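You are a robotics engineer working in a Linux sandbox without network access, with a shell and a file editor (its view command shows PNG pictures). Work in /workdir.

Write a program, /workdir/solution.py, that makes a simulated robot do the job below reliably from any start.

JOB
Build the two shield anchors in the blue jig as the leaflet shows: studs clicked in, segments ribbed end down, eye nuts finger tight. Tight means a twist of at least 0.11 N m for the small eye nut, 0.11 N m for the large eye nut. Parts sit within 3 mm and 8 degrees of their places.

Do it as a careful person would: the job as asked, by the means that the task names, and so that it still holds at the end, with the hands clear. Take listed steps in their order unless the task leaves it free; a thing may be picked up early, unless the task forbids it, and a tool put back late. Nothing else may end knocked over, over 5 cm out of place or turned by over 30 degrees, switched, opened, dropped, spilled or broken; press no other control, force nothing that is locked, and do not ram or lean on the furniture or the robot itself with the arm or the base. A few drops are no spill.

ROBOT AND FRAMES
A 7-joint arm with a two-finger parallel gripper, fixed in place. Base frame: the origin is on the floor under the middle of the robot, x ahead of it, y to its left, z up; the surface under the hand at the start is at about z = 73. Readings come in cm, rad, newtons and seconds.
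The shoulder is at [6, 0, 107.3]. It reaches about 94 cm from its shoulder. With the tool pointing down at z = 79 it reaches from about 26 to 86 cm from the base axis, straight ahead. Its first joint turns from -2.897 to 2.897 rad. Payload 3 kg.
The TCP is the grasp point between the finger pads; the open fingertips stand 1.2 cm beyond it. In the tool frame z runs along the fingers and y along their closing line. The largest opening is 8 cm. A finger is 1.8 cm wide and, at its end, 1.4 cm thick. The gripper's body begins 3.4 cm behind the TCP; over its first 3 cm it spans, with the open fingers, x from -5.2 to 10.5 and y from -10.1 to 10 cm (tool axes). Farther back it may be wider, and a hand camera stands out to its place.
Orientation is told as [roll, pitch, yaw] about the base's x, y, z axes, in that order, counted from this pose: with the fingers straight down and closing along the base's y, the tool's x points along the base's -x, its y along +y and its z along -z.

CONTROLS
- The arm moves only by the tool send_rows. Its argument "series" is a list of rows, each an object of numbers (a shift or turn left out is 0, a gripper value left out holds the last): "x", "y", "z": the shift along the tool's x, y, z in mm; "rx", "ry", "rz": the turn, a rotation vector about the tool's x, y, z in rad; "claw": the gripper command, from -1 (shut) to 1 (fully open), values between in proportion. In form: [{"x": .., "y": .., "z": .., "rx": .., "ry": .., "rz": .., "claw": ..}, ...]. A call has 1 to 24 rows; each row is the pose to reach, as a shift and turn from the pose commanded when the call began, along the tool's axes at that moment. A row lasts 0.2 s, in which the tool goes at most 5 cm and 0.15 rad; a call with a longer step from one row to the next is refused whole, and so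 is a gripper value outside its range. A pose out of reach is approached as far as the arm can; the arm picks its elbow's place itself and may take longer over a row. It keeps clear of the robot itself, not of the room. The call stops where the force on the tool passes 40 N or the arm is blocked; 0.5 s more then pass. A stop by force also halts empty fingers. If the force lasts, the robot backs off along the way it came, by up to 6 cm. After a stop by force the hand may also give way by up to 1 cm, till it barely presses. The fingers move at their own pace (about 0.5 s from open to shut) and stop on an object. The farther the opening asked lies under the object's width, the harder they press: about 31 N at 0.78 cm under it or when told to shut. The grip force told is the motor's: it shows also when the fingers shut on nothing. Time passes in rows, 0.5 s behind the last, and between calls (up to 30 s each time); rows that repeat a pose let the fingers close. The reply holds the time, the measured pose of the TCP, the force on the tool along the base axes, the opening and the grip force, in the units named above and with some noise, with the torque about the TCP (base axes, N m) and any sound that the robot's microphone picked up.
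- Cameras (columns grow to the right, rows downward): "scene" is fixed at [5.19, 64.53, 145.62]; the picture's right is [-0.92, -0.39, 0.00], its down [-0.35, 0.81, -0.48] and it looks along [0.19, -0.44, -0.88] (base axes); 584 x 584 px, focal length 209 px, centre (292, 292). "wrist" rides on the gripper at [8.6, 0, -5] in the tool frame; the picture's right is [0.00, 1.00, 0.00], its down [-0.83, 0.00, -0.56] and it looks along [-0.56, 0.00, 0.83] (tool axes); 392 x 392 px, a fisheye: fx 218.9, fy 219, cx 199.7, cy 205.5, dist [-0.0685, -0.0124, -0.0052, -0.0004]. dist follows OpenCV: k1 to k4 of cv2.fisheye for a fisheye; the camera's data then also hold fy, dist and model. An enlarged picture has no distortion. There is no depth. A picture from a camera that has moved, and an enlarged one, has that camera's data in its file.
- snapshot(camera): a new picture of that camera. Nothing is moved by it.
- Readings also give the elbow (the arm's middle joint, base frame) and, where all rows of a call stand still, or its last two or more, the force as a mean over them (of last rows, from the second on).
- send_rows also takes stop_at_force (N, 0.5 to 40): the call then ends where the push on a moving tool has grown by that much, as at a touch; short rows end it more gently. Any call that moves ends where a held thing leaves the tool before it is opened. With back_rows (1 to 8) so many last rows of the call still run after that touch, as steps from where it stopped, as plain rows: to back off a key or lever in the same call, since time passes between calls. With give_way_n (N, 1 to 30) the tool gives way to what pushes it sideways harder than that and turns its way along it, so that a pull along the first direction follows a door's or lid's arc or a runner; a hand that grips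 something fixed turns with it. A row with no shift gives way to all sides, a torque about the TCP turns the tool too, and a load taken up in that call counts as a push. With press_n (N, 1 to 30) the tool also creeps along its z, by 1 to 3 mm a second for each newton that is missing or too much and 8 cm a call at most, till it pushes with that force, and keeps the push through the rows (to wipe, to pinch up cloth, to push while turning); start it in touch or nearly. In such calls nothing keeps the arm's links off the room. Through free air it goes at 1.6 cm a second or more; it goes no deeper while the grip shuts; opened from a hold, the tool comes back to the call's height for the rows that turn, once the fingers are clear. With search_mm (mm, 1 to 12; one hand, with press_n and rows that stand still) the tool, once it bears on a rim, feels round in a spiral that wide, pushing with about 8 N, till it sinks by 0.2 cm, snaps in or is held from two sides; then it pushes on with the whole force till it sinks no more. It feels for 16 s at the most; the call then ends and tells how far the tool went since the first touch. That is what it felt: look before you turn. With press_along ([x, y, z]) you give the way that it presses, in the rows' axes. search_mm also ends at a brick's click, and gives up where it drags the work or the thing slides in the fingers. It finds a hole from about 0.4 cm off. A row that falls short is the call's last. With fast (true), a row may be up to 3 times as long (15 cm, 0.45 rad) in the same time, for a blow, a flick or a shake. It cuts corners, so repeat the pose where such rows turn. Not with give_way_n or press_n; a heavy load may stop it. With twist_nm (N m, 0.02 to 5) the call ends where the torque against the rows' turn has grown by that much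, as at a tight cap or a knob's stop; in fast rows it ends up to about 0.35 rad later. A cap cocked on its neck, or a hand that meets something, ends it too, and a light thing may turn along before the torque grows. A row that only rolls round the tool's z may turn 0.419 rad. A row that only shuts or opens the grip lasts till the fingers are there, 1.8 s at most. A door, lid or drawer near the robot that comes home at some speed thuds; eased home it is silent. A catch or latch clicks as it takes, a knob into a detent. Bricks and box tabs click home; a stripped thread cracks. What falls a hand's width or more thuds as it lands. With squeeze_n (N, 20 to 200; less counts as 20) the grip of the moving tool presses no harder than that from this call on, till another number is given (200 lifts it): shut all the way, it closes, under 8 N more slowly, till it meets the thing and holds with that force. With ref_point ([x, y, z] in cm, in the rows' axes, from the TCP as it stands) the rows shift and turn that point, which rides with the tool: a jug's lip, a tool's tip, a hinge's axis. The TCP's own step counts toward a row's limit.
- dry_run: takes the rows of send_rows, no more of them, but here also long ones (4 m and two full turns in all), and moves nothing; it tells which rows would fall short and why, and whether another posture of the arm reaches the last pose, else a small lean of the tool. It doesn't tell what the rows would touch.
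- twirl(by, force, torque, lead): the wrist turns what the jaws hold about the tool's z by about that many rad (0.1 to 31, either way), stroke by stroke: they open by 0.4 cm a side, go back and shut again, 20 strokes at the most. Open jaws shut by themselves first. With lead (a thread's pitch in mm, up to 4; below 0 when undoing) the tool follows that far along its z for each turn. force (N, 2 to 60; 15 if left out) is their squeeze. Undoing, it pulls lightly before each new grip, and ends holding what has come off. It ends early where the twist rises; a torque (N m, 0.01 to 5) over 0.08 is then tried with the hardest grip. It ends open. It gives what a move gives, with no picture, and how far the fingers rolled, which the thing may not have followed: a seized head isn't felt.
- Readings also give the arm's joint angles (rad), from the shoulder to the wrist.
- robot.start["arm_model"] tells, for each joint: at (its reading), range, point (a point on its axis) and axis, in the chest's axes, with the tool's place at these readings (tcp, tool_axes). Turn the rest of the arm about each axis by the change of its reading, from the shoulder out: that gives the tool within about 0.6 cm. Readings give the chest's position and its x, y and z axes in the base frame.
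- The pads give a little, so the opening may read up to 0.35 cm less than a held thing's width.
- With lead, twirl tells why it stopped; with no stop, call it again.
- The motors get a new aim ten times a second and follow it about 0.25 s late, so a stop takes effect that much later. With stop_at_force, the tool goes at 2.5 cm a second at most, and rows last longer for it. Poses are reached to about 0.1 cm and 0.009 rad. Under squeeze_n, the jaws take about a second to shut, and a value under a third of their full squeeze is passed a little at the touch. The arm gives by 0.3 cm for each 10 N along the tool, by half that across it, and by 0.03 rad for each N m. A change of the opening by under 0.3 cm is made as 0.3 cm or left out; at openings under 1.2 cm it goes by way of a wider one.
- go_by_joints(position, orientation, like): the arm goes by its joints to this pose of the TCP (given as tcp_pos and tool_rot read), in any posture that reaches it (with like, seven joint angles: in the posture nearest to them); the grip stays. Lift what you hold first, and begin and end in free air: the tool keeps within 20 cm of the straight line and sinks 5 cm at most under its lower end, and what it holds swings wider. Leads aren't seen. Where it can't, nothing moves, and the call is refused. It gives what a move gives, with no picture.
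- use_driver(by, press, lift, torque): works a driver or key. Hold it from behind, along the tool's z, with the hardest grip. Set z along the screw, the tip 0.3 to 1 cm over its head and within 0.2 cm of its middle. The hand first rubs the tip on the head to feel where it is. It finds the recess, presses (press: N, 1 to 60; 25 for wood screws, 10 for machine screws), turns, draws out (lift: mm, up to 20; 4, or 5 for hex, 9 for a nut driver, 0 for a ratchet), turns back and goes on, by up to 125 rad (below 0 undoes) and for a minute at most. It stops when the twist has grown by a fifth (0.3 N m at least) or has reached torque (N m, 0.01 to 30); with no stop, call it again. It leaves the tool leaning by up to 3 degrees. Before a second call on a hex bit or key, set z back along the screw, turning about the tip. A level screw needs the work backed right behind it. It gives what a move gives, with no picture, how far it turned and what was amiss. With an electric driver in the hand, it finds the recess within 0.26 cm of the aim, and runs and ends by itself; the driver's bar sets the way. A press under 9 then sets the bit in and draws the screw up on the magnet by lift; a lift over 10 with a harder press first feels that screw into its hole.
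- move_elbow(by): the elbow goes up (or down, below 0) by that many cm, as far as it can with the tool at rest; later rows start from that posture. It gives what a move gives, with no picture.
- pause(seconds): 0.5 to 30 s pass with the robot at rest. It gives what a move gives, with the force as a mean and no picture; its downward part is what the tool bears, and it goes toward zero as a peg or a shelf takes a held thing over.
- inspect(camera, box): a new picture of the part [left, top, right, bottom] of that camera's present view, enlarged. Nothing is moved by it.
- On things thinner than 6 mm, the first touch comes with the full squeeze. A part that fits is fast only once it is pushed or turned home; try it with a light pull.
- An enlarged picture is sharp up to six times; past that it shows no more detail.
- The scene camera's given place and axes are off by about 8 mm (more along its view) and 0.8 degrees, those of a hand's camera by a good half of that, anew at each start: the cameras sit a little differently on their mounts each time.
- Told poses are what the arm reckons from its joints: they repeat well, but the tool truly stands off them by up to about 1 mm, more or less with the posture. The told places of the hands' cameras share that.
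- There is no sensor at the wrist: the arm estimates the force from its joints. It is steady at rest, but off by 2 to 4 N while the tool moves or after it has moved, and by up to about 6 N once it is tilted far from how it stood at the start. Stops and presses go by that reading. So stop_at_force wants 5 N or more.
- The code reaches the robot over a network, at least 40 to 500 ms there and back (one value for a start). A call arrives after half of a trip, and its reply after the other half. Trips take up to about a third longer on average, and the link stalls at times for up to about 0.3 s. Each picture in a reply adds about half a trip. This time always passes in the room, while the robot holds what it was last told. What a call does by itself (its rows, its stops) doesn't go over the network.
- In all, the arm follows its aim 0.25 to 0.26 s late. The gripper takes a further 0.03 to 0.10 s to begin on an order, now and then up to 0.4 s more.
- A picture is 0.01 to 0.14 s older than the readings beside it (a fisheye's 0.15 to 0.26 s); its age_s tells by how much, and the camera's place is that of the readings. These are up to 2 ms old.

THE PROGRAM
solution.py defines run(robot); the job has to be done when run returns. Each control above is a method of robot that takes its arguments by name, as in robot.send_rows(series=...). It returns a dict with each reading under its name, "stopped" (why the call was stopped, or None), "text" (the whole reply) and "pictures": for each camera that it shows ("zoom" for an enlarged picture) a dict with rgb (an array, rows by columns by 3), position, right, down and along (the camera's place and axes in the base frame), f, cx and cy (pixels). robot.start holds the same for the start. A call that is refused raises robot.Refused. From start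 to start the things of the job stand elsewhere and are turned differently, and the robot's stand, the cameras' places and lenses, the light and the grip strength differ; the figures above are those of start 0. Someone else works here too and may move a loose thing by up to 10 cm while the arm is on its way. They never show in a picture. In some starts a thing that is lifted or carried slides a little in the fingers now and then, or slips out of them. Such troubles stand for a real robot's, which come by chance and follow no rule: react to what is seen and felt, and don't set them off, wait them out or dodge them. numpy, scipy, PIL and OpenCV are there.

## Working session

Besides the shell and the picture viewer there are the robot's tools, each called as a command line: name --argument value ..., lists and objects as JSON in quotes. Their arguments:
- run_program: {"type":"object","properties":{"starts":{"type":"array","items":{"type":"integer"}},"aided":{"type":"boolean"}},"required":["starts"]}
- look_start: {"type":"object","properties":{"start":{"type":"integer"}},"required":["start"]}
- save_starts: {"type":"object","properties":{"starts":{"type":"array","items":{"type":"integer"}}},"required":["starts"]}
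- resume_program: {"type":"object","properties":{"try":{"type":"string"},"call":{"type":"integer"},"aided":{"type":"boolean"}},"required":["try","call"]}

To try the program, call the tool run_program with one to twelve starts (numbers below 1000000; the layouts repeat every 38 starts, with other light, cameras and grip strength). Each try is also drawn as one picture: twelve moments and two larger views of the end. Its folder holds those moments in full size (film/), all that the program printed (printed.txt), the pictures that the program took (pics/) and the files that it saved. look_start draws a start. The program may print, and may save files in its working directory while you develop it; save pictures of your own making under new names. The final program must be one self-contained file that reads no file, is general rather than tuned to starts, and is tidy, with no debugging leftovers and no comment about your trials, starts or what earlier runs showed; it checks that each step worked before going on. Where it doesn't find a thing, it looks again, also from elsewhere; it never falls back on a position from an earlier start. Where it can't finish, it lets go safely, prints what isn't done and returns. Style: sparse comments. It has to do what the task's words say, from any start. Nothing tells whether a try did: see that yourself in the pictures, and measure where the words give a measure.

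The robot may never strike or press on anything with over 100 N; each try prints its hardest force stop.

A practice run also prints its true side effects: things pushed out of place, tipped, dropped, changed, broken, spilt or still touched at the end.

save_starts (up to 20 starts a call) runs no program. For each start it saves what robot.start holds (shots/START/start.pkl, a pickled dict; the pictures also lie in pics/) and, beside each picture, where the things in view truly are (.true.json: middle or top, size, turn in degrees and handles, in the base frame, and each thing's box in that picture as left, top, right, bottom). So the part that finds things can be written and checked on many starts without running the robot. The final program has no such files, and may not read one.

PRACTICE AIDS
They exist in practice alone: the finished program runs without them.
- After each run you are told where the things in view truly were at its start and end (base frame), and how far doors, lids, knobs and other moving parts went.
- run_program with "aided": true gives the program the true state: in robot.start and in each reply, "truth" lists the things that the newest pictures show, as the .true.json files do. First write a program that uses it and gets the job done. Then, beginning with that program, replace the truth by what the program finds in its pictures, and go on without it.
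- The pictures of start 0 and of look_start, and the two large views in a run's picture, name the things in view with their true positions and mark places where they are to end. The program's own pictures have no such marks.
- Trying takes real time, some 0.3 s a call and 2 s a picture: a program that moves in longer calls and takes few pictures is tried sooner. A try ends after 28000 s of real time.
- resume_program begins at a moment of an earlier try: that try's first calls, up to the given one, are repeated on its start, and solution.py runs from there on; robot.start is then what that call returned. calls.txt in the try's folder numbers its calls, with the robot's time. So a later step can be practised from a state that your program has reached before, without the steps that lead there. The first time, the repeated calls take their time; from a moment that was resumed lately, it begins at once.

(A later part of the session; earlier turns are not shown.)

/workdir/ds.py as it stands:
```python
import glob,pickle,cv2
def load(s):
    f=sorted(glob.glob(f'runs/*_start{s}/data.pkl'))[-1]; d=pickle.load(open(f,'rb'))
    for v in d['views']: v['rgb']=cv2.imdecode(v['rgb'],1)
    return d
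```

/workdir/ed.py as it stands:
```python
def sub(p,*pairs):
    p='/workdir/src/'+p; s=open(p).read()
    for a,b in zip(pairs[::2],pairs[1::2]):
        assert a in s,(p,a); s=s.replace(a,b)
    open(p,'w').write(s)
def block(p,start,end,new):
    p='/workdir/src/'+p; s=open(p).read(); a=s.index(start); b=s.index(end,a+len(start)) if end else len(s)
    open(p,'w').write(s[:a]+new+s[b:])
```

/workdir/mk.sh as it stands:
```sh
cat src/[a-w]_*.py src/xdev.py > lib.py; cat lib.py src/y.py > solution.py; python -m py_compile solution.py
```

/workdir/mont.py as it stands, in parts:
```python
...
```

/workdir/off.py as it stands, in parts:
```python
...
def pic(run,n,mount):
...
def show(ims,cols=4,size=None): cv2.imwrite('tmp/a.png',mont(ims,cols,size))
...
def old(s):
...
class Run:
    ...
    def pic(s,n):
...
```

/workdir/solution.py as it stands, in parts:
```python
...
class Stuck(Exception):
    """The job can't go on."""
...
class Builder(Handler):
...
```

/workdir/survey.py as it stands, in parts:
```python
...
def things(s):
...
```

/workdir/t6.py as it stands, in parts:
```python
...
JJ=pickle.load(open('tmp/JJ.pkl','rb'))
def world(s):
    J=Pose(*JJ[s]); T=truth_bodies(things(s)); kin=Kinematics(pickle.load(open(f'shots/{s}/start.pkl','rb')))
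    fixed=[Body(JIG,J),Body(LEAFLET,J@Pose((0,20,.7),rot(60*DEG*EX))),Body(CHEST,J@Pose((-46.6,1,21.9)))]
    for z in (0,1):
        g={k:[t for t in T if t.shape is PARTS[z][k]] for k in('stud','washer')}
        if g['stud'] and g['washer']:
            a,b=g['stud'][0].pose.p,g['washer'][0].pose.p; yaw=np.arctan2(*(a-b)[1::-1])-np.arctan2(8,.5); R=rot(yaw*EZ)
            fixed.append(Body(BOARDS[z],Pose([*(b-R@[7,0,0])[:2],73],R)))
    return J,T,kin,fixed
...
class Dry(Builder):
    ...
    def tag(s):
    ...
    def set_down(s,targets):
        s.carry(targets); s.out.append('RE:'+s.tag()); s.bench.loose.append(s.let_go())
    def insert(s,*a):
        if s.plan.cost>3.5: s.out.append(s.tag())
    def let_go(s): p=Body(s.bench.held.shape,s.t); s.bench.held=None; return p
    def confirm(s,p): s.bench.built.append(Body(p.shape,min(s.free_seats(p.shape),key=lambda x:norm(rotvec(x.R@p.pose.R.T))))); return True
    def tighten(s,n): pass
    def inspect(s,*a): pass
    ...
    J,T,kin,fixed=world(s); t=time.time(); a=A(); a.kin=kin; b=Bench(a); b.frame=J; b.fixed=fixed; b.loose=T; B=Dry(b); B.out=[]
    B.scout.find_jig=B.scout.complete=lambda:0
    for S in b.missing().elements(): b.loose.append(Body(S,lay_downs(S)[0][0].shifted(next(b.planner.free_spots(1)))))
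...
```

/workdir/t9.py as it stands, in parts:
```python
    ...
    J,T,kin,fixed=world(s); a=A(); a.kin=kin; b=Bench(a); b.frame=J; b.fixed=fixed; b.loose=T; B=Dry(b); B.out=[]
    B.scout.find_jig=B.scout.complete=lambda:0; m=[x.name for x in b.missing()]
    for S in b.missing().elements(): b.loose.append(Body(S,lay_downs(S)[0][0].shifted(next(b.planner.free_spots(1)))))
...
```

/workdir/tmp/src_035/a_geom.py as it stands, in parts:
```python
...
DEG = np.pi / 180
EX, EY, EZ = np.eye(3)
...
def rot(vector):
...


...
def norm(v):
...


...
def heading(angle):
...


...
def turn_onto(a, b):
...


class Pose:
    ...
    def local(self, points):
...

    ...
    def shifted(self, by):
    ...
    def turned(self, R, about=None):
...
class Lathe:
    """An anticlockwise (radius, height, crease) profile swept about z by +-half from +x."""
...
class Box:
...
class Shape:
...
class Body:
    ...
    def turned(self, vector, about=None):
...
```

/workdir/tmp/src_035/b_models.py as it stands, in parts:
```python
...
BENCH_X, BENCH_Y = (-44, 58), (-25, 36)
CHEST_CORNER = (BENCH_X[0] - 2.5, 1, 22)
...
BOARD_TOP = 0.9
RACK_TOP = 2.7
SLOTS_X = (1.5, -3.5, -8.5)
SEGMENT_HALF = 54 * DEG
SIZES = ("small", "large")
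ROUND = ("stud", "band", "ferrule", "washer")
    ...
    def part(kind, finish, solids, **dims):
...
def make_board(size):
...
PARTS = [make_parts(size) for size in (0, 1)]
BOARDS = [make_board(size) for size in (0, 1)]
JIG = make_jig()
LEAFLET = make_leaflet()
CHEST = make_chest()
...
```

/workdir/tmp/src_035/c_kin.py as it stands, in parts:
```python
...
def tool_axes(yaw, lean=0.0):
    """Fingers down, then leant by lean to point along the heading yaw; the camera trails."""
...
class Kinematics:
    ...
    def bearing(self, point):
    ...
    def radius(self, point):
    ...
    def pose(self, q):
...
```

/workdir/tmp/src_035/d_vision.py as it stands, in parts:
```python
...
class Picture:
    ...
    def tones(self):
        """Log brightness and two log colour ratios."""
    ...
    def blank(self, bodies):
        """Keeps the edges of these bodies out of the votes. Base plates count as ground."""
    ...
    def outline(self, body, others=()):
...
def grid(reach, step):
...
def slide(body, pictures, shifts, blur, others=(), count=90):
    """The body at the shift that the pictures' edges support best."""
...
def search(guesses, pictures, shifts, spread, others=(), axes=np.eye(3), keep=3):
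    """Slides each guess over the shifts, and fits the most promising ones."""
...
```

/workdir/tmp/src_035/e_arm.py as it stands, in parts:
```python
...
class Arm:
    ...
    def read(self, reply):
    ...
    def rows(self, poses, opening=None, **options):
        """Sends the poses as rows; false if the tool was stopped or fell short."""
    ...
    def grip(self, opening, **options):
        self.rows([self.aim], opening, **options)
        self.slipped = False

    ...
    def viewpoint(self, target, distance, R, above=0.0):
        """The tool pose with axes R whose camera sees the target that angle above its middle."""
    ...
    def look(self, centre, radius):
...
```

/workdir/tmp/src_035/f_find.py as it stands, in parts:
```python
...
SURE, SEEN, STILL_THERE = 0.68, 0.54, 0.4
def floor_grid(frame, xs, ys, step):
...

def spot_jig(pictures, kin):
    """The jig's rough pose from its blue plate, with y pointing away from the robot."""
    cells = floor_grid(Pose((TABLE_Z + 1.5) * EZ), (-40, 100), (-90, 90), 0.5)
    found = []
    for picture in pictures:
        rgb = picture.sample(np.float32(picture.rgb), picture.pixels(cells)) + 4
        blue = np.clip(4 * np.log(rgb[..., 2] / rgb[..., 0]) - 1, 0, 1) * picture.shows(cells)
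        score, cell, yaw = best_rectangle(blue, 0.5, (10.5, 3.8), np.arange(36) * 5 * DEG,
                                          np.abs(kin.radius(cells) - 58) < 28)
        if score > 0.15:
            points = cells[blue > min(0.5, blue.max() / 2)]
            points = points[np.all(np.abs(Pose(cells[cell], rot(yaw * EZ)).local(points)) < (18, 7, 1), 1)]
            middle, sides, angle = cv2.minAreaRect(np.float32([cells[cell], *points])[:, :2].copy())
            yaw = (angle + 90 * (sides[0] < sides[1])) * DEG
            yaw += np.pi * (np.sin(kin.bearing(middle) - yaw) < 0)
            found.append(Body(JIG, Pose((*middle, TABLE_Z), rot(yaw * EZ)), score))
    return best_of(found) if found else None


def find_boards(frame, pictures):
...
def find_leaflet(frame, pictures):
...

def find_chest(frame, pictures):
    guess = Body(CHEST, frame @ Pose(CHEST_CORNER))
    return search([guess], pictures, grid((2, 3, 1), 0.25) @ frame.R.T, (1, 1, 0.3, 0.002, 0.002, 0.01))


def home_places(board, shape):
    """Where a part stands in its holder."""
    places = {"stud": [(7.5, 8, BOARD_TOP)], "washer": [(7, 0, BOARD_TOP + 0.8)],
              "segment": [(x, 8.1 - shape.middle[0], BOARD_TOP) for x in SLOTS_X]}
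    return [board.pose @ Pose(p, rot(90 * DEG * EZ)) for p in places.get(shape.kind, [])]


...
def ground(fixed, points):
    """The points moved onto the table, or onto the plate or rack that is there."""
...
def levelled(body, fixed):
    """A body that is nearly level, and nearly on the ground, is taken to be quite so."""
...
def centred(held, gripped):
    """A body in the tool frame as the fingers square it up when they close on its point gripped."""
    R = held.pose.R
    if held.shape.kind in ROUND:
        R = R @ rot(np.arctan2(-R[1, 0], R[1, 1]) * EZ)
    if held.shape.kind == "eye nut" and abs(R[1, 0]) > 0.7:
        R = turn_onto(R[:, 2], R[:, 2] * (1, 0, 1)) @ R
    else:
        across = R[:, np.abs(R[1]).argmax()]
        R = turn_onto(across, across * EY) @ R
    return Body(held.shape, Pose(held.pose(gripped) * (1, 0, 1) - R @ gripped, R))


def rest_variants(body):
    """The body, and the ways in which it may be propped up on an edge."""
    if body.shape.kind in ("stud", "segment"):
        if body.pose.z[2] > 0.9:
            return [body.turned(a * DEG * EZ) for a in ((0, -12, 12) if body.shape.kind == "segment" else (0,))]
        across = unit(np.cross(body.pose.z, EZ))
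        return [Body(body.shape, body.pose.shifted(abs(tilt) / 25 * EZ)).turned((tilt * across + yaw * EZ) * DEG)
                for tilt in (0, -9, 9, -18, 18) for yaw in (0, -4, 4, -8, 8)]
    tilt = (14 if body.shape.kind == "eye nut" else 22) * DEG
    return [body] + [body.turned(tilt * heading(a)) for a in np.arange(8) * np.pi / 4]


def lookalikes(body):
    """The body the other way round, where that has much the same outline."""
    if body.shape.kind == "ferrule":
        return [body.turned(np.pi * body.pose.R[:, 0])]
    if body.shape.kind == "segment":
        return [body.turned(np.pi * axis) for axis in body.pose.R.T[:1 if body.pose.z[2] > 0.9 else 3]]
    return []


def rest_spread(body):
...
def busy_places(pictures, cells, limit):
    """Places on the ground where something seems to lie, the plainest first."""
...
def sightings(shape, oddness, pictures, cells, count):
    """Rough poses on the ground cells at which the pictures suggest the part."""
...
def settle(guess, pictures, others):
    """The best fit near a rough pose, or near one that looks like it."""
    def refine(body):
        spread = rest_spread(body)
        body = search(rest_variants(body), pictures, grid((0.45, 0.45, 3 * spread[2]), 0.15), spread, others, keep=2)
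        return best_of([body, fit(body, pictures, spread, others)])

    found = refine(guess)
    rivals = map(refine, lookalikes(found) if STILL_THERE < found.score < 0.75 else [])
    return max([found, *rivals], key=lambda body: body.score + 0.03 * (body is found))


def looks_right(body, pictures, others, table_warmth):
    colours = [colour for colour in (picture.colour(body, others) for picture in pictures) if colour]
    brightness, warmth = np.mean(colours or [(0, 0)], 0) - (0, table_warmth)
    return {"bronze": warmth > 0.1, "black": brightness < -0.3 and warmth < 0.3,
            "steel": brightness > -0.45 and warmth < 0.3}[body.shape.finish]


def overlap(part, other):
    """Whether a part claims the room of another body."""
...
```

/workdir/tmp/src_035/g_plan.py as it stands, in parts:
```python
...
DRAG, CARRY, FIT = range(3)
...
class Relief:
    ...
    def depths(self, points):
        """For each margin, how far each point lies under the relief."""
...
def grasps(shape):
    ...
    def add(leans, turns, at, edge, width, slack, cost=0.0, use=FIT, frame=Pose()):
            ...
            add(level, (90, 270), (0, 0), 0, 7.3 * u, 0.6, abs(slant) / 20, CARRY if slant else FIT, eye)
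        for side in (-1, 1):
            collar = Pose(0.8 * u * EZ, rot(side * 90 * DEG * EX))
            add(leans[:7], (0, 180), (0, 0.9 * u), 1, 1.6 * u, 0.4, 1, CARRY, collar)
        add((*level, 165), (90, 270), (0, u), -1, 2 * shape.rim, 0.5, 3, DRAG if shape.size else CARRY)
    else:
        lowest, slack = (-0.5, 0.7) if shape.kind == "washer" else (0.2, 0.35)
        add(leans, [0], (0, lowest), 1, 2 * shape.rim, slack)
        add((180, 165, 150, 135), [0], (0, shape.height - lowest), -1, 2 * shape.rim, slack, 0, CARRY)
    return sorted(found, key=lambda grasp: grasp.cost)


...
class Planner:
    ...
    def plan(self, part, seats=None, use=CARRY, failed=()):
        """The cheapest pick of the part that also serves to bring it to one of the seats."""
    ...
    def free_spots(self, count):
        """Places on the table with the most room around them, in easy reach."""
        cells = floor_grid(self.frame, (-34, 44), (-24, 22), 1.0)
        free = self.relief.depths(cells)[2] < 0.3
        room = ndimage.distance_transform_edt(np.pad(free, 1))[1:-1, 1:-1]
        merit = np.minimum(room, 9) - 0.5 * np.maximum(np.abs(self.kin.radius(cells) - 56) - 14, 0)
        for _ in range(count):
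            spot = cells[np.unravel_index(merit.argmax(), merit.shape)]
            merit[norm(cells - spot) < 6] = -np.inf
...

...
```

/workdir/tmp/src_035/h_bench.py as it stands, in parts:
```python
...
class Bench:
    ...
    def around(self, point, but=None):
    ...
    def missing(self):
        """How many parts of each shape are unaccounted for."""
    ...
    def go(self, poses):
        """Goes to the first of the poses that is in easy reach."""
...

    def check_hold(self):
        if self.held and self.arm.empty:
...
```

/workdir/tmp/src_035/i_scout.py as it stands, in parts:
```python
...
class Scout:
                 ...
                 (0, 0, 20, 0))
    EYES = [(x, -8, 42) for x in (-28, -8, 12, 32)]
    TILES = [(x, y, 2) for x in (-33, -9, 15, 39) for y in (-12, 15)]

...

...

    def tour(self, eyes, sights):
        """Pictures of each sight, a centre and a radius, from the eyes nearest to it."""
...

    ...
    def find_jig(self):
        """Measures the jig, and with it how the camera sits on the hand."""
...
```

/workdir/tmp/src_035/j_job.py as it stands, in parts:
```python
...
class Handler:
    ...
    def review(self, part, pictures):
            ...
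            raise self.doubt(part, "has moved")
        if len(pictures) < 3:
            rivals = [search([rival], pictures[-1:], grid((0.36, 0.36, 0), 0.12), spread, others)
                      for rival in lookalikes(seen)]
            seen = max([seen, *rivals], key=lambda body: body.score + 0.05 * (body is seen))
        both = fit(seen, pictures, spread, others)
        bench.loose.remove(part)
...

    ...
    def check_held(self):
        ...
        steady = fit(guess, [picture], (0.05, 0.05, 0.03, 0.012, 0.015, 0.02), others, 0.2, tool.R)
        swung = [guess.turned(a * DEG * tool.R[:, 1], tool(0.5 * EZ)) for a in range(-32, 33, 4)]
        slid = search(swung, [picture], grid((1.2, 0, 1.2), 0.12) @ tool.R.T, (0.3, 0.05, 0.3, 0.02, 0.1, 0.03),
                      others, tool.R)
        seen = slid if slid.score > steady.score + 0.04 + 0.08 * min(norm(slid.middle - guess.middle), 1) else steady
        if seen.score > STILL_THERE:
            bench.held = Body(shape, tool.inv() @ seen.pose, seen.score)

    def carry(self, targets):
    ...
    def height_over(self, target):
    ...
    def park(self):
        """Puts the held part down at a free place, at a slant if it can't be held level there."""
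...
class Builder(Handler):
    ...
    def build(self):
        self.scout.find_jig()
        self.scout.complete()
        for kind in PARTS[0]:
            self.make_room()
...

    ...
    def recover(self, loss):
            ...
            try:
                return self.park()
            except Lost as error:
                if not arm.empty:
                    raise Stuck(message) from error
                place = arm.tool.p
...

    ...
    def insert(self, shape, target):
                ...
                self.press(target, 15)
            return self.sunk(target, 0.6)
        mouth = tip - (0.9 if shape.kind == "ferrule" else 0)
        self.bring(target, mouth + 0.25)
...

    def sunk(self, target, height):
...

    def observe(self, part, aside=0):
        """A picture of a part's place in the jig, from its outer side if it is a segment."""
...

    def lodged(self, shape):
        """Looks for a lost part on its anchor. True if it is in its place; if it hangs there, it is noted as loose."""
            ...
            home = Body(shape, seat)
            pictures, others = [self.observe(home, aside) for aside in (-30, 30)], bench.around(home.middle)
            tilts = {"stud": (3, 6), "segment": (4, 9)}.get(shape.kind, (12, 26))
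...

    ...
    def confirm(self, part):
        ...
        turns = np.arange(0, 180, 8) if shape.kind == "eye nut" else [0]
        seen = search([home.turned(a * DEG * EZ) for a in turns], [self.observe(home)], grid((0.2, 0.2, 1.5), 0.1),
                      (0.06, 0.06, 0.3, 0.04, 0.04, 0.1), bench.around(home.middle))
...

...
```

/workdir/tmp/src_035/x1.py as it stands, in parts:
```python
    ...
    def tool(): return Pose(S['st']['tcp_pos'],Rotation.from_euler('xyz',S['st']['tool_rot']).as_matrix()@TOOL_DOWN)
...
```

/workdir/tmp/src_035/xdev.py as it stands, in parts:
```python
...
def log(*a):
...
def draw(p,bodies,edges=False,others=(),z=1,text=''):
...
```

```bash
cd /workdir && cat > e1.py <<'E'
from ed import *
sub('h_bench.py','''    def check_hold(self):''','''    def look_at(self, centre, radius, distance, sides=(-30, 30), lean=0, facing=None):
        """Pictures of a place from some degrees to either side of a bearing, by default that from the robot."""
        facing, pictures = self.kin.bearing(centre) if facing is None else facing, []
        for side in sorted(sides, key=lambda side: heading(facing + side * DEG) @ self.arm.tool.R[:, 0]):
            axes = [tool_axes(facing + (side + turn) * DEG, (lean + more) * DEG)
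                    for turn in (0, -25, 25, -50, 50) for more in (0, -12, 12, 22)]
            if self.go([self.arm.viewpoint(centre, distance, R) for R in axes]):
                pictures.append(self.arm.look(centre, radius))
        return pictures

    def check_hold(self):''')
sub('b_models.py','SLOTS_X = (1.5, -3.5, -8.5)','SLOTS_X = (-3.5, 1.5, -8.5)')
sub('i_scout.py','''    EYES = [(x, -8, 42) for x in (-28, -8, 12, 32)]
''','')
block('i_scout.py','    def tour(','    def spot_jig','')
block('i_scout.py','    def find_chest(',None,'''    def find_furniture(self):
        bench, frame = self.bench, self.bench.frame
        away = np.arctan2(frame.R[1, 1], frame.R[0, 1])
        corner = frame(np.add(CHEST_CORNER, (-6, 7, 0)))
        bench.fixed.append(find_chest(frame, bench.look_at(corner, 14, 42, (33, 55, 77), 19, away)))
        bench.fixed.append(find_leaflet(frame, bench.look_at(frame((-2, 26, 13)), 29, 56, (-22, 0, 22), 20, away)))

    def survey(self, sides, limit):
        """Takes stock of the whole table anew."""
        bench, frame = self.bench, self.bench.frame
        tiles = [picture for tile in self.TILES for picture in bench.look_at(frame(tile), 16, 44, sides)]
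        if not self.boards:
            self.warmth = np.median([np.median(tile.tones[..., 1:].sum(-1)) for tile in tiles])
            bench.fixed[1:1] = self.boards = find_boards(frame, tiles)
        bench.loose = []
        self.collect(tiles, floor_grid(frame, BENCH_X, BENCH_Y, 0.5), sides, limit, SEEN)

    def search_near(self, place):
        frame = self.bench.frame
        x, y, _ = frame.local(place)
        xs, ys = np.clip((x - 17, x + 17), *BENCH_X), np.clip((y - 17, y + 17), *BENCH_Y)
        pictures = self.bench.look_at(frame((x, y, 2)), 17, 44)
        if pictures and min(np.ptp(xs), np.ptp(ys)) > 2:
            self.collect(pictures, floor_grid(frame, xs, ys, 0.5), (-30, 30), 0.5, SURE)

    def complete(self):
        """Surveys the table from changing sides while a part is missing."""
        for sides, limit in (((-30, 30), 0.7), ((-65, 5), 0.4), ((-5, 65), 0.25)):
            if self.bench.missing():
                self.survey(sides, limit)

    def identify(self, site, close_ups, oddness):
        """The missing parts that seem to lie around a place."""
        bench, frame, others = self.bench, self.bench.frame, self.bench.around(site)
        for picture in close_ups:
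            picture.blank(others)
        spots = frame.local(site) + grid((5.1, 5.1, 0), 0.3)
        on_table = np.all(spots[:, :2] == np.clip(spots[:, :2], *np.transpose([BENCH_X, BENCH_Y])), 1)
        spots = ground(bench.fixed, frame(spots[on_table]))
        if oddness == 2:
            spots = np.concatenate([spots - drop * EZ for drop in (0, 0.9, 1.8)])
            spots = spots[spots[:, 2] > frame.p[2] - 0.1]
        guesses = [guess for shape in bench.missing() for guess in sightings(shape, oddness, close_ups, spots, 2)]
        for guess in sorted(guesses, key=lambda guess: -guess.score)[:8]:
            if guess.score > 0.3 and not any(overlap(guess, part) for part in bench.loose if part.score > 0.75):
                body = settle(guess, close_ups, others)
                if not any(overlap(body, other) for other in bench.fixed):
                    yield body

    def collect(self, pictures, cells, sides, limit, least):
        """Looks closely wherever the pictures show something, and takes note of the missing parts among it."""
        bench, known, visited, found = self.bench, list(self.bench.loose), [], []

        def visit(place, within):
            if all(norm(place - site) > within for site, _ in visited):
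                visited.append((place, bench.look_at(place, 8, 28, sides)))
            return min(visited, key=lambda view: norm(place - view[0]))[1]

        def note(body, close_ups, bonus):
            support = slide(body, close_ups, grid((0.1, 0.1, 0), 0.1), 0.1, bench.fixed[:3]).score
            doubts = sum(old.shape is body.shape and norm(old.middle - body.middle) < 1 for old in bench.refuted)
            score = (body.score + support) / 2 - 0.08 * max(doubts - 1, 0)
            if score > SEEN and looks_right(body, close_ups, bench.fixed[:3], self.warmth):
                found.append(Body(body.shape, body.pose, score + bonus))
                choose(SURE)

        def choose(score):
            bench.loose = list(known)
            for body in sorted(found, key=lambda body: -body.score - 0.03 * body.shape.reach):
                if body.score > score and bench.missing()[body.shape]:
                    if not any(overlap(body, other) for other in bench.loose + bench.built):
                        bench.loose.append(levelled(body, bench.fixed))

        def examine(site, close_ups, oddness):
            for body in self.identify(site, close_ups, oddness) if close_ups and bench.missing() else []:
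                note(body, close_ups, 0.04 - 0.03 * oddness)

        for home in [Body(shape, pose) for shape in bench.missing() for pose in home_places(self.boards, shape)]:
            if norm(cells - home.pose.p).min() < 3 and (close_ups := visit(home.middle, 5.2)):
                shifts = grid((0.3, 0.3, 0), 0.1)
                note(search([home], close_ups, shifts, rest_spread(home), bench.fixed[:3]), close_ups, 0.12)
        for picture in pictures:
            picture.blank([*bench.bodies, picture.fingers])
        at_homes = list(visited)
        for site in itertools.islice(busy_places(pictures, cells, limit), 24):
            if bench.missing():
                examine(site, visit(site + 2 * EZ, 0), 0)
        for oddness, views in enumerate((at_homes, visited[len(at_homes):] + at_homes, visited)):
            for site, close_ups in views:
                examine(site, close_ups, oddness)
        choose(least)
''')
sub('f_find.py','def home_places(board, shape):','def home_places(boards, shape):','return [board.pose @ Pose(p,','return [boards[shape.size].pose @ Pose(p,',
'''    if held.shape.kind == "eye nut" and abs(R[1, 0]) > 0.7:
        R = turn_onto(R[:, 2], R[:, 2] * (1, 0, 1)) @ R
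    else:
''','''    if held.shape.kind != "eye nut" or abs(R[1, 0]) < 0.7:
''',
'''    """The body the other way round, where that has much the same outline."""
''','''    """The body turned in the ways that leave much the same outline."""
    if body.shape.kind == "eye nut":
        eye = body.pose(3.56 * body.shape.unit * EZ)
        return [body.turned(a * DEG * body.pose.R[:, 1], eye) for a in range(-45, 46, 10)]
''',
'''    found = refine(guess)
    rivals = map(refine, lookalikes(found) if STILL_THERE < found.score < 0.75 else [])
''','''    found = refine(guess)
    rivals = [slide(rival, pictures, grid((0.3, 0.3, 0.3), 0.15), 0.1, others)
              for rival in lookalikes(found) if 0.3 < found.score < 0.75]
    rivals = map(refine, sorted(rivals, key=lambda rival: -rival.score)[:2])
''',
'''    return {"bronze": warmth > 0.1, "black": brightness < -0.3 and warmth < 0.3,
            "steel": brightness > -0.45 and warmth < 0.3}[body.shape.finish]''','''    return {"bronze": warmth > 0.1, "black": brightness < -0.3 and -0.7 < warmth < 0.3,
            "steel": brightness > -0.45 and -0.7 < warmth < 0.3}[body.shape.finish]''')
sub('e_arm.py','''        self.rows([self.aim], opening, **options)
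''','''        if not self.rows([self.aim], opening, **options):
            self.rows([self.aim], opening, **options)
''')
sub('g_plan.py','''        cells = floor_grid(self.frame, (-34, 44), (-24, 22), 1.0)
        free = self.relief.depths(cells)[2] < 0.3
        room = ndimage.distance_transform_edt(np.pad(free, 1))[1:-1, 1:-1]
        merit = np.minimum(room, 9) - 0.5 * np.maximum(np.abs(self.kin.radius(cells) - 56) - 14, 0)
''','''        cells = floor_grid(self.frame, (-36, 44), (-22, 22), 1.0)
        own, _, _, nearby, _ = self.relief.depths(cells)
        room = ndimage.distance_transform_edt(np.pad(nearby < np.minimum(own, BOARD_TOP) + 0.2, 1))[1:-1, 1:-1]
        merit = np.minimum(room, 8) - 0.5 * np.maximum(np.abs(self.kin.radius(cells) - 58) - 14, 0)
        merit += 0.4 * np.minimum(self.frame.local(cells)[..., 1] - BENCH_Y[0] - 17, 0)
        cells += own[..., None] * EZ
''','"""Places on the table with the most room around them, in easy reach."""','"""Level places with much room around them, in easy reach and away from the table\'s edge."""')
sub('j_job.py','''        if len(pictures) < 3:
            rivals = [search([rival], pictures[-1:], grid((0.36, 0.36, 0), 0.12), spread, others)
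                      for rival in lookalikes(seen)]
            seen = max([seen, *rivals], key=lambda body: body.score + 0.05 * (body is seen))
''','''        if len(pictures) < 3 and lookalikes(seen):
            rival = search(lookalikes(seen), pictures[-1:], grid((0.36, 0.36, 0), 0.12), spread, others)
            seen = rival if rival.score > seen.score + 0.05 else seen
''',
'''        swung = [guess.turned(a * DEG * tool.R[:, 1], tool(0.5 * EZ)) for a in range(-32, 33, 4)]
        slid = search(swung, [picture], grid((1.2, 0, 1.2), 0.12) @ tool.R.T, (0.3, 0.05, 0.3, 0.02, 0.1, 0.03),
                      others, tool.R)
        seen = slid if slid.score > steady.score + 0.04 + 0.08 * min(norm(slid.middle - guess.middle), 1) else steady
''','''        swung = [guess.turned(a * DEG * tool.R[:, 1], tool(0.5 * EZ)) for a in range(-32, 33, 4)]
        rolled = lookalikes(guess) if shape.kind == "eye nut" else []
        spread = (0.3, 0.05, 0.3, 0.1, 0.1, 0.1) if rolled else (0.3, 0.05, 0.3, 0.02, 0.1, 0.03)
        slid = search(swung + rolled, [picture], grid((1.2, 0, 1.2), 0.12) @ tool.R.T, spread, others, tool.R)
        better = slid.score > steady.score + 0.04 + 0.08 * min(norm(slid.middle - guess.middle), 1)
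        seen = slid if better and not any(overlap(slid, other) for other in bench.built) else steady
''',
'''        self.scout.find_jig()
''','''        self.scout.find_jig()
        self.scout.find_furniture()
''',
'''            try:
                return self.park()
''','''            try:
                self.park()
                place = bench.loose.pop().middle
''',
'''            return self.sunk(target, 0.6)
''','''            return self.height_over(target) < -0.3 or self.sunk(target, 0.6)
''',
'''            pictures, others = [self.observe(home, aside) for aside in (-30, 30)], bench.around(home.middle)''',
'''            pictures, others = self.observe(home, 4, (-30, 30)), bench.around(home.middle)''',
'[self.observe(home)]','self.observe(home, 2, [0])')
block('j_job.py','    def observe(','    def lodged','''    def observe(self, part, margin, sides):
        """Pictures of a part's place in the jig, from its outer side if it is a segment."""
        facing = np.arctan2(*-part.pose.R[1::-1, 0]) if part.shape.kind == "segment" else None
        self.arm.grip(8)
        return self.bench.look_at(part.middle, part.shape.reach + margin, 22, sides, 7, facing)

''')
E
python e1.py && ./mk.sh && python - <<'E'
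import re
s=open('t6.py').read()
s=s.replace("        if s.plan.cost>3.5: s.out.append(s.tag())\n","        if s.plan.cost>3.5: s.out.append(s.tag())\n        return True\n    def lodged(s,*a): return False\n").replace("B.scout.find_jig=","B.scout.find_furniture=B.scout.find_jig=").replace("s.out.append('RE:'+s.tag())","s.out.append('RE:'+s.tag()+str(s.bench.frame.local(s.t.p).round(1)).replace(' ',',').replace(',,',','))")
s=s.replace("fixed=[Body(JIG,J),Body(LEAFLET,J@Pose((0,20,.7),rot(60*DEG*EX))),Body(CHEST,J@Pose((-46.6,1,21.9)))]","fixed=[Body(JIG,J),Body(CHEST,J@Pose((-46.6,1,21.9))),Body(LEAFLET,J@Pose((0,18,.7),rot(60*DEG*EX)))]").replace("fixed.append(Body(BOARDS","fixed.insert(1+z,Body(BOARDS")
open('t6.py','w').write(s)
for f in('t9.py','t11.py'):
    s=open(f).read().replace("B.scout.find_jig=","B.scout.find_furniture=B.scout.find_jig="); open(f,'w').write(s)
E
(timeout 550 python t6.py $(seq 0 2 37) > tmp/o1.txt 2>&1 & timeout 550 python t6.py $(seq 1 2 37) > tmp/o2.txt 2>&1; wait; sort -n tmp/o1.txt tmp/o2.txt | cut -c1-250)
```

```text
                                                   ^^^^^^^
                                                   ^^^^^^^
         ~~~~~~~^^
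         ~~~~~~~^^
    bench.rise()
    bench.rise()
    lack = self.frame.p[2] + SAFE_HEIGHT + extra - arm.aim(self.load)[:, 2].min()
    lack = self.frame.p[2] + SAFE_HEIGHT + extra - arm.aim(self.load)[:, 2].min()
    raise self.doubt(parts[0], "can't be gripped where it lies")
    raise self.doubt(parts[0], "can't be gripped where it lies")
    self.mount(parts[kind])
    self.mount(parts[kind])
    self.recover(loss)
    self.recover(loss)
    try: B.build()
    try: B.build()
    ~~~~~~~~~~^^
    ~~~~~~~~~~^^
    ~~~~~~~~~~^^^^^^^^^^^^^
    ~~~~~~~~~~^^^^^^^^^^^^^
    ~~~~~~~~~~~~^^^^^^
    ~~~~~~~~~~~~^^^^^^
  File "/workdir/lib.py", line 1363, in rise
  File "/workdir/lib.py", line 1363, in rise
  File "/workdir/lib.py", line 1760, in build
  File "/workdir/lib.py", line 1760, in build
  File "/workdir/lib.py", line 1848, in mount
  File "/workdir/lib.py", line 1848, in mount
  File "/workdir/lib.py", line 1856, in mount
  File "/workdir/lib.py", line 1856, in mount
  File "/workdir/lib.py", line 1872, in recover
  File "/workdir/lib.py", line 1872, in recover
  File "/workdir/t6.py", line 42, in <module>
  File "/workdir/t6.py", line 42, in <module>
0 19 RE:sseg1.0[-14.,11.,,0.] RE:seye2.0[25.6,-3.6,2.9]
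AttributeError: 'A' object has no attribute 'aim'
AttributeError: 'A' object has no attribute 'aim'
During handling of the above exception, another exception occurred:
During handling of the above exception, another exception occurred:
Traceback (most recent call last):
Traceback (most recent call last):
Traceback (most recent call last):
Traceback (most recent call last):
lib.Lost: ("the small ferrule can't be gripped where it lies", array([41.4, 51. , 74. ]))
lib.Lost: ("the small ferrule can't be gripped where it lies", array([54.2, 51.8, 73.6]))
the small ferrule can't be gripped where it lies
the small ferrule can't be gripped where it lies
1 15 
2 17 RE:sseg1.0[24.,-5.3,0.9] RE:Lseg1.5[-29.7,-6.8,,0.9]
3 15 RE:sseg1.0[-9.7,10.3,0.,] RE:seye1.3[,22.,-11.,,2.9]
4 11 
5 14 
6 20 RE:Lseg0.0[26.7,0.2,0.9] RE:sban0.4[,1.,11.,-0.] RE:sseg1.0[-30.3,-9.,,0.9] RE:seye3.0[36.7,-2.7,2.9]
7 17 RE:sseg1.0[23.,-5.3,0.9] RE:seye0.9[27.,-9.,,2.9]
8 20 RE:sfer2.3[-30.,,-8.,,0.9] DRAG:Leye4.2[-8. -3.  0.]
9 14 RE:sseg1.0[-30.3,-4.,,0.9] RE:Leye2.6[-25.6,-0.1,,3.4]
10 17 RE:Leye3.8[-17.6,,0.9,,3.4]
11 13 
12 12 RE:seye3.0[-31.7,-8.7,,2.9]
13 15 RE:sseg1.0[21.,-5.,,0.9] RE:Leye0.4[,23.8,-10.,,3.4]
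14 12 
15 14 RE:seye1.7[,25.,-10.,,2.9]
```

```bash
cd /workdir && cat > t15.py <<'E'
from off import *
ims=[]
for n in ('035_start28','035_start23'):
    R=Run(n,-1); L=open(f'runs/{n}/log.txt').read().split('\n')
    for z in (0,1):
        k=[int(l[1:l.index(']')]) for l in L if f'pick {SIZES[z]} washer' in l][0]
        ns=[m for m in R.looks if m>k][:2]
        r=(.8,1.)[z]
        peg=Shape('peg',[Lathe([(0,.9,0),(r+.3,.9,1),(r+.3,1.7,1),(r-.1,1.7,1),(r-.1,3.0,1),(0,3.0,0)])])
        W=[t for t in Run(n).T if t.shape is PARTS[z]['washer']][0]
        for m in ns:
            p=R.pic(m); w=search([W],[p],grid((.6,.6,0),.12),(.4,.4,.01,.01,.01,.1))
            ims.append(draw(p,[Body(peg,Pose((*w.pose.p[:2],w.pose.p[2]-1.7)))],text=n))
show(ims,4,320)
E
python t15.py
```

```text
(no output)
```

View /workdir/tmp/a.png

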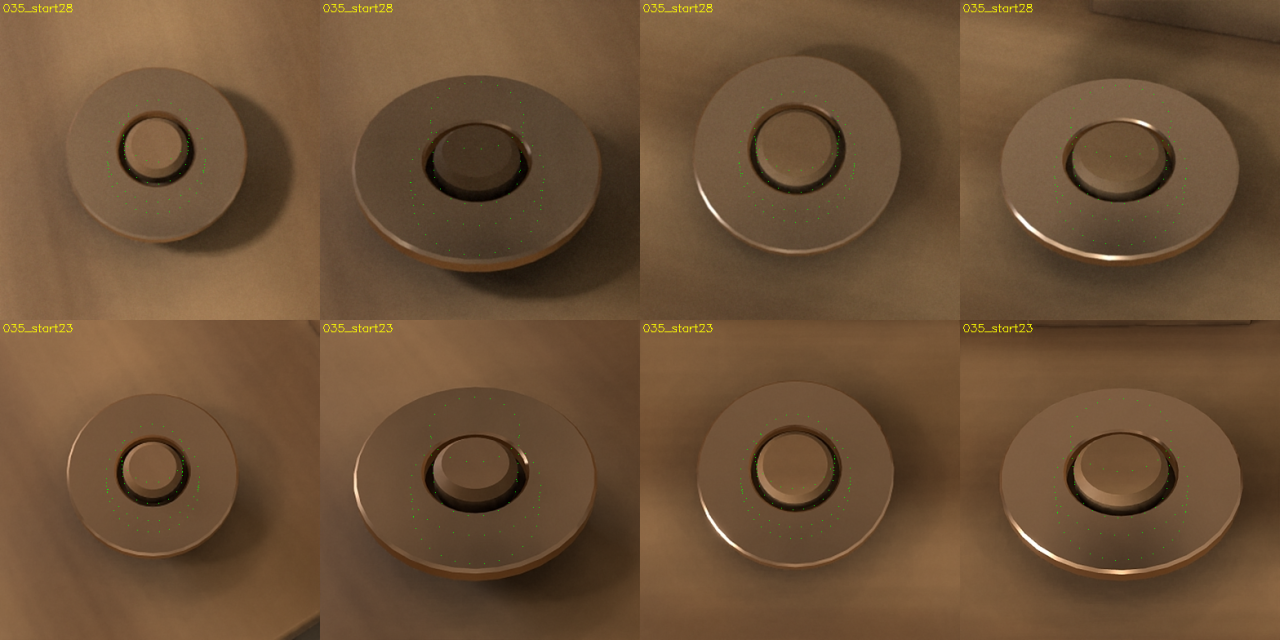

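```bash
cd /workdir && cat > e1.py <<'E'
from ed import *
block('b_models.py','def make_board','class Drawing','''def make_board(size):
    block, rack, ends, r = ((2.2, 1.3, 1.9, 0.6), (2.5, 1.4, 2.25, 0.8))[size]
    peg = [(0, BOARD_TOP, 0), (r + 0.5, BOARD_TOP, 0), (r + 0.5, 1.6, 0), (r, 1.6, 0), (r, 2.2, 0), (0, 2.2, 0)]
    return Shape("board", [Box((-11.5, -11, 0), (11.5, 11, BOARD_TOP)),
                           Box((-8.5 - ends, 8 - rack, BOARD_TOP), (1.5 + ends, 8 + rack, RACK_TOP)),
                           Box((7.5 - block, 8 - block, BOARD_TOP), (7.5 + block, 8 + block, RACK_TOP)),
                           Lathe(peg, at=(7, 0, 0))])


''')
E
python e1.py && ./mk.sh && cat survey.py | head -20 && python - <<'E'
from t6 import *
for s in range(38):
    J=Pose(*JJ[s]); print(s,[(J.local(t['centre']).round(1).tolist(),round((t['yaw']-np.arctan2(J.R[1,0],J.R[0,0])/DEG))) for t in things(s) if 'leaflet' in t['name']],end='; ')
E
sed -i 's/B.scout.complete=lambda:0; m=/B.scout.complete=lambda:0; B.recover=lambda e:(b.loose.append(b.refuted[-1]),(_ for _ in ()).throw(Stuck(e.args[0]))); m=/' t9.py; python t9.py 16 17
```

```text
import json,pickle,numpy as np
ab={'shield segment':'seg','spring band':'band','shield ferrule':'fer','shield washer':'wash','cone stud':'stud','eye nut':'nut','shield parts board':'board'}
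def things(s):
    out={}
    for c in('scene','wrist'):
        for t in json.load(open(f'shots/{s}/pics/000_{c}.true.json'))['things']:
            out[(t['name'],tuple(t.get('centre',[0])))]=t
    return list(out.values())
if __name__=='__main__':
  for s in range(38):
    d=pickle.load(open(f'shots/{s}/start.pkl','rb'))
    T=things(s)
    print(s,len(T),'tcp',d['tcp_pos'],d['tool_rot'],'cam',d['pictures']['scene']['position'],d['pictures']['scene']['f'],d['chest position'])
    if s<5:
      for t in T:
        print('   ',t['name'],t['centre'],t['size'],t['yaw'],t['tilt'],t['foot_top_z'])
0 []; 1 []; 2 []; 3 []; 4 []; 5 []; 6 []; 7 []; 8 []; 9 []; 10 []; 11 []; 12 []; 13 []; 14 []; 15 []; 16 []; 17 []; 18 []; 19 []; 20 []; 21 []; 22 []; 23 []; 24 []; 25 []; 26 []; 27 []; 28 []; 29 []; 30 []; 31 []; 32 []; 33 []; 34 []; 35 []; 36 []; 37 []; 16 [] small ferrule 17 {'finger': 438}
17 [] small ferrule 0 {'finger': 452, 'palm': 4}
```

View /workdir/tmp/a.png

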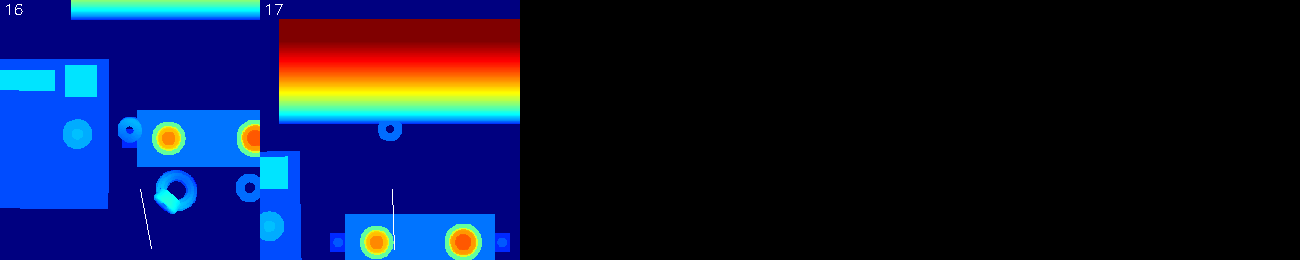

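```bash
cd /workdir && cat > e1.py <<'E'
from ed import *
block('f_find.py','    R = held.pose.R\n    if held.shape.kind in ROUND','def rest_variants','''    pose = held.pose
    if held.shape.kind in ROUND:
        pose = pose @ Pose(R=rot(np.arctan2(-pose.R[1, 0], pose.R[1, 1]) * EZ))
    if held.shape.kind != "eye nut" or abs(pose.R[1, 0]) < 0.7:
        across = pose.R[:, np.abs(pose.R[1]).argmax()]
        pose = pose.turned(turn_onto(across, across * EY), pose(gripped))
    return Body(held.shape, pose.shifted(-pose(gripped) * EY))


''')
sub('g_plan.py','''        add((180, 165''','''        for aside in (-0.5, 0.5):
            add(leans[:5:2], [0], (aside, lowest), 1, 2 * shape.rim, slack + 0.15, 1.5, CARRY)
        add((180, 165''')
E
python e1.py; grep -n "class Pose" -A4 src/a_geom.py; ./mk.sh; sed -i 's/Pose((0,18,.7)/Pose((0,21,.7)/; s/B.scout.complete=lambda:0$/B.scout.complete=lambda:0; B.recover=lambda e:(_ for _ in ()).throw(Stuck(e.args[0]))/' t6.py
(timeout 550 python t6.py $(seq 16 2 37) > tmp/o1.txt 2>&1 & timeout 550 python t6.py $(seq 17 2 37) > tmp/o2.txt 2>&1; wait; sort -n tmp/o1.txt tmp/o2.txt | cut -c1-250)
```

```text
55:class Pose:
56-    def __init__(self, p=(0, 0, 0), R=None):
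57-        self.p = np.array(p, float)
58-        self.R = np.eye(3) if R is None else R
59-
16 21 RE:sseg1.0[-7.7,11.3,0.,] !!the small ferrule can't be gripped where it lies [] sh[ -1. -60.]
17 17 RE:sseg1.0[-31.3,-4.,,0.9] RE:seye2.1[,27.,-12.,,2.9] RE:Leye0.8[,27.5,-12.5,,3.4]
18 21 RE:seye2.8[-33.,,0.,,2.9] RE:sseg4.3[,24.3,-13.,,0.9] RE:Lseg3.5[22.9,-7.8,0.3] RE:Lseg1.9[,25.2,-11.7,,0.9] !!the large segment can't be gripped where it lies [] sh[ -2. -64.]
19 18 RE:sseg1.0[27.,,1.7,0.9] RE:seye3.8[30.7,1.3,2.9]
20 14 RE:sseg1.3[-31.3,-9.,,0.9] !!the small eye nut can't be gripped where it lies [] sh[  7. -64.]
21 11 RE:seye0.4[30.7,13.3,2.,]
22 14 RE:sseg1.0[-30.3,-6.,,0.9] Lseg6.3 RE:Leye0.4[,27.5,-10.5,,3.4]
23 15 RE:sseg1.0[-10.7,11.3,,0.,] RE:seye1.7[25.,-9.,,2.9]
24 22 DRAG:Leye6.0[-6.  6.  0.] RE:Leye3.5[-32.4,-5.9,,3.4]
25 10 RE:sseg1.0[-32.7,-1.7,,0.9] !!the small band can't be gripped where it lies [] sh[-18. -64.]
26 17 RE:Leye1.8[-30.5,-5.5,,3.4]
27 13 seye3.9
28 11 RE:seye0.8[-27.3,-7.3,,2.9]
29 12 
30 9 seye3.5
31 16 DRAG:Leye5.1[-8.  3.  0.]
32 14 RE:sban5.3[25.,-7.,,0.9] RE:sseg1.0[11.3,12.3,0.,]
33 16 RE:sseg1.0[-8.7,11.3,0.,] RE:seye3.1[-22.3,-5.3,,2.,]
34 11 RE:sseg1.0[,0.3,12.3,0.,]
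35 15 RE:sseg1.5[-32.3,-2.,,0.9] RE:Leye0.4[-25.6,,2.9,,3.4]
36 14 RE:sseg1.0[,4.3,11.3,0.,] RE:seye3.1[-30.7,-5.3,,2.9]
37 18 RE:sseg1.0[-30.3,-9.,,0.9] RE:Lseg1.2[-27.9,14.1,,0.,]
```

```bash
cd /workdir && ./mk.sh && cat >> solution.py <<'E'
def _stop(self): raise Stuck('survey only')
Builder.make_room=_stop
Builder.undone=lambda s:[]
E
```

```text
(no output)
```

run_program --starts '[43,51]' --aided true

```text
start 43: the program crashed; ended at 94 s after 78 calls; force stops 0; side effects: none; picture: runs/036_start43/film.png
truly, at the start (base frame, cm): small shield segment middle [24.1, 60.0, 77.6], turned -40.0 degrees; small shield segment middle [27.9, 56.8, 77.6], turned -40.0 degrees; small shield segment middle [31.7, 53.6, 77.6], turned -40.0 degrees; small spring band middle [12.7, 51.6, 74.3], turned 37.0 degrees; small shield ferrule middle [38.3, 60.0, 73.6], turned 55.0 degrees; small shield washer middle [30.7, 43.8, 74.8], turned -40.0 degrees; large shield segment middle [56.2, 14.8, 78.2], turned -173.0 degrees; large shield segment middle [67.7, 13.8, 78.2], turned -85.0 degrees; large shield segment middle [81.4, 19.3, 77.3], turned -135.0 degrees; large spring band middle [63.5, 36.5, 73.5], turned 170.0 degrees; large shield ferrule middle [74.2, 21.9, 73.6], turned -36.0 degrees; large shield washer middle [69.1, 1.9, 74.8], turned -54.0 degrees; small cone stud middle [36.3, 49.6, 79.3], turned -40.0 degrees; small eye nut middle [39.4, 25.2, 74.2], turned -93.0 degrees; large cone stud middle [75.8, 6.2, 80.1], turned -54.0 degrees; large eye nut middle [75.0, -5.8, 74.5], turned -51.0 degrees
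truly, at the end (base frame, cm): small shield segment middle [24.1, 60.0, 77.6], turned -40.0 degrees; small shield segment middle [27.9, 56.8, 77.6], turned -40.0 degrees; small shield segment middle [31.7, 53.6, 77.6], turned -40.0 degrees; small spring band middle [12.7, 51.6, 74.3], turned 37.0 degrees; small shield ferrule middle [38.3, 60.0, 73.6], turned 55.0 degrees; small shield washer middle [30.7, 43.8, 74.8], turned -40.0 degrees; large shield segment middle [56.2, 14.8, 78.2], turned -173.0 degrees; large shield segment middle [67.7, 13.8, 78.2], turned -85.0 degrees; large shield segment middle [81.4, 19.3, 77.3], turned -135.0 degrees; large spring band middle [63.5, 36.5, 73.5], turned 170.0 degrees; large shield ferrule middle [74.2, 21.9, 73.6], turned -36.0 degrees; large shield washer middle [69.1, 1.9, 74.8], turned -54.0 degrees; small cone stud middle [36.3, 49.6, 79.3], turned -40.0 degrees; small eye nut middle [39.4, 25.2, 74.2], turned -93.0 degrees; large cone stud middle [75.8, 6.2, 80.1], turned -54.0 degrees; large eye nut middle [75.0, -5.8, 74.5], turned -51.0 degrees
Traceback (most recent call last):
  File "solution.py", line 2182, in run
    t0=time.time(); robot=Dev(robot); DEBUG['T']=truth_bodies(robot.start.get('truth') or []); _run(robot)
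                                                                                               ~~~~^^^^^^^
  File "solution.py", line 2054, in run
    builder.build()
    ~~~~~~~~~~~~~^^
  File "solution.py", line 1758, in build
    self.scout.complete()
    ~~~~~~~~~~~~~~~~~~~^^
  File "solution.py", line 1503, in complete
    self.survey(sides, limit)
    ~~~~~~~~~~~^^^^^^^^^^^^^^
  File "solution.py", line 1487, in survey
    bench.fixed[1:1] = self.boards = find_boards(frame, tiles)
                                     ~~~~~~~~~~~^^^^^^^^^^^^^^
  File "solution.py", line 921, in find_boards
    boards.append(search(guesses, views, grid((2.4, 2.4, 0), 0.3), (1, 1, 0.05, 0.002, 0.002, 0.05), keep=2))
                  ~~~~~~^^^^^^^^^^^^^^^^^^^^^^^^^^^^^^^^^^^^^^^^^^^^^^^^^^^^^^^^^^^^^^^^^^^^^^^^^^^^^^^^^^^^
  File "solution.py", line 2129, in search
    DEBUG['found']=_search(*a,**k); return DEBUG['found']
                   ~~~~~~~^^^^^^^^
  File "solution.py", line 769, in search
    found = sorted((slide(guess, pictures, shifts, 0.6 * step, others) for guess in guesses), key=lambda b: -b.score)
  File "solution.py", line 769, in <genexpr>
    found = sorted((slide(guess, pictures, shifts, 0.6 * step, others) for guess in guesses), key=lambda b: -b.score)
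                    ~~~~~^^^^^^^^^^^^^^^^^^^^^^^^^^^^^^^^^^^^^^^^^^^^^
  File "solution.py", line 659, in slide
    points, tangents = picture.outline(body, others)
                       ~~~~~~~~~~~~~~~^^^^^^^^^^^^^^
  File "solution.py", line 607, in outline
    points, tangents = body.shape.edges(body.pose.local(self.pose.p))
                       ~~~~~~~~~~~~~~~~^^^^^^^^^^^^^^^^^^^^^^^^^^^^^^
  File "solution.py", line 258, in edges
    points, tangents = join([s.edges(eye) for s in self.solids])
                             ~~~~~~~^^^^^
  File "solution.py", line 151, in edges
    points, tangents = join(pieces)
    ^^^^^^^^^^^^^^^^
ValueError: not enough values to unpack (expected 2, got 0)

start 51: the program crashed; ended at 94 s after 78 calls; force stops 0; side effects: none; picture: runs/036_start51/film.png
truly, at the start (base frame, cm): small shield segment middle [63.2, 29.1, 77.6], turned -90.0 degrees; small shield segment middle [63.2, 24.1, 77.6], turned -90.0 degrees; small shield segment middle [63.2, 19.1, 77.6], turned -90.0 degrees; small spring band middle [38.0, -4.7, 73.5], turned -170.0 degrees; small shield ferrule middle [39.7, 4.7, 73.6], turned -37.0 degrees; small shield washer middle [55.1, 13.6, 74.8], turned -90.0 degrees; large shield segment middle [62.7, -11.0, 77.3], turned -159.0 degrees; large shield segment middle [63.1, -16.9, 77.3], turned 151.0 degrees; large shield segment middle [62.7, -20.8, 77.3], turned 177.0 degrees; large spring band middle [34.0, -38.8, 73.5], turned -145.0 degrees; large shield ferrule middle [41.0, -21.3, 74.1], turned -12.0 degrees; large shield washer middle [50.0, -41.5, 74.8], turned -90.0 degrees; small cone stud middle [63.1, 13.1, 79.3], turned -90.0 degrees; small eye nut middle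 [47.0, 14.4, 75.1], turned 58.0 degrees; large cone stud middle [58.0, -42.0, 80.1], turned -90.0 degrees; large eye nut middle [56.3, -55.5, 74.5], turned 61.0 degrees
truly, at the end (base frame, cm): small shield segment middle [63.2, 29.1, 77.6], turned -90.0 degrees; small shield segment middle [63.2, 24.1, 77.6], turned -90.0 degrees; small shield segment middle [63.2, 19.1, 77.6], turned -90.0 degrees; small spring band middle [38.0, -4.7, 73.5], turned -170.0 degrees; small shield ferrule middle [39.7, 4.7, 73.6], turned -37.0 degrees; small shield washer middle [55.1, 13.6, 74.8], turned -90.0 degrees; large shield segment middle [62.7, -11.0, 77.3], turned -159.0 degrees; large shield segment middle [63.1, -16.9, 77.3], turned 151.0 degrees; large shield segment middle [62.7, -20.8, 77.3], turned 177.0 degrees; large spring band middle [34.0, -38.8, 73.5], turned -145.0 degrees; large shield ferrule middle [41.0, -21.3, 74.1], turned -12.0 degrees; large shield washer middle [50.0, -41.5, 74.8], turned -90.0 degrees; small cone stud middle [63.1, 13.1, 79.3], turned -90.0 degrees; small eye nut middle [47.0, 14.4, 75.1], turned 58.0 degrees; large cone stud middle [58.0, -42.0, 80.1], turned -90.0 degrees; large eye nut middle [56.3, -55.5, 74.5], turned 61.0 degrees
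Traceback (most recent call last):
  File "solution.py", line 2182, in run
    t0=time.time(); robot=Dev(robot); DEBUG['T']=truth_bodies(robot.start.get('truth') or []); _run(robot)
                                                                                               ~~~~^^^^^^^
  File "solution.py", line 2054, in run
    builder.build()
    ~~~~~~~~~~~~~^^
  File "solution.py", line 1758, in build
    self.scout.complete()
    ~~~~~~~~~~~~~~~~~~~^^
  File "solution.py", line 1503, in complete
    self.survey(sides, limit)
    ~~~~~~~~~~~^^^^^^^^^^^^^^
  File "solution.py", line 1487, in survey
    bench.fixed[1:1] = self.boards = find_boards(frame, tiles)
                                     ~~~~~~~~~~~^^^^^^^^^^^^^^
  File "solution.py", line 921, in find_boards
    boards.append(search(guesses, views, grid((2.4, 2.4, 0), 0.3), (1, 1, 0.05, 0.002, 0.002, 0.05), keep=2))
                  ~~~~~~^^^^^^^^^^^^^^^^^^^^^^^^^^^^^^^^^^^^^^^^^^^^^^^^^^^^^^^^^^^^^^^^^^^^^^^^^^^^^^^^^^^^
  File "solution.py", line 2129, in search
    DEBUG['found']=_search(*a,**k); return DEBUG['found']
                   ~~~~~~~^^^^^^^^
  File "solution.py", line 769, in search
    found = sorted((slide(guess, pictures, shifts, 0.6 * step, others) for guess in guesses), key=lambda b: -b.score)
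  File "solution.py", line 769, in <genexpr>
    found = sorted((slide(guess, pictures, shifts, 0.6 * step, others) for guess in guesses), key=lambda b: -b.score)
                    ~~~~~^^^^^^^^^^^^^^^^^^^^^^^^^^^^^^^^^^^^^^^^^^^^^
  File "solution.py", line 659, in slide
    points, tangents = picture.outline(body, others)
                       ~~~~~~~~~~~~~~~^^^^^^^^^^^^^^
  File "solution.py", line 607, in outline
    points, tangents = body.shape.edges(body.pose.local(self.pose.p))
                       ~~~~~~~~~~~~~~~~^^^^^^^^^^^^^^^^^^^^^^^^^^^^^^
  File "solution.py", line 258, in edges
    points, tangents = join([s.edges(eye) for s in self.solids])
                             ~~~~~~~^^^^^
  File "solution.py", line 151, in edges
    points, tangents = join(pieces)
    ^^^^^^^^^^^^^^^^
ValueError: not enough values to unpack (expected 2, got 0)
```

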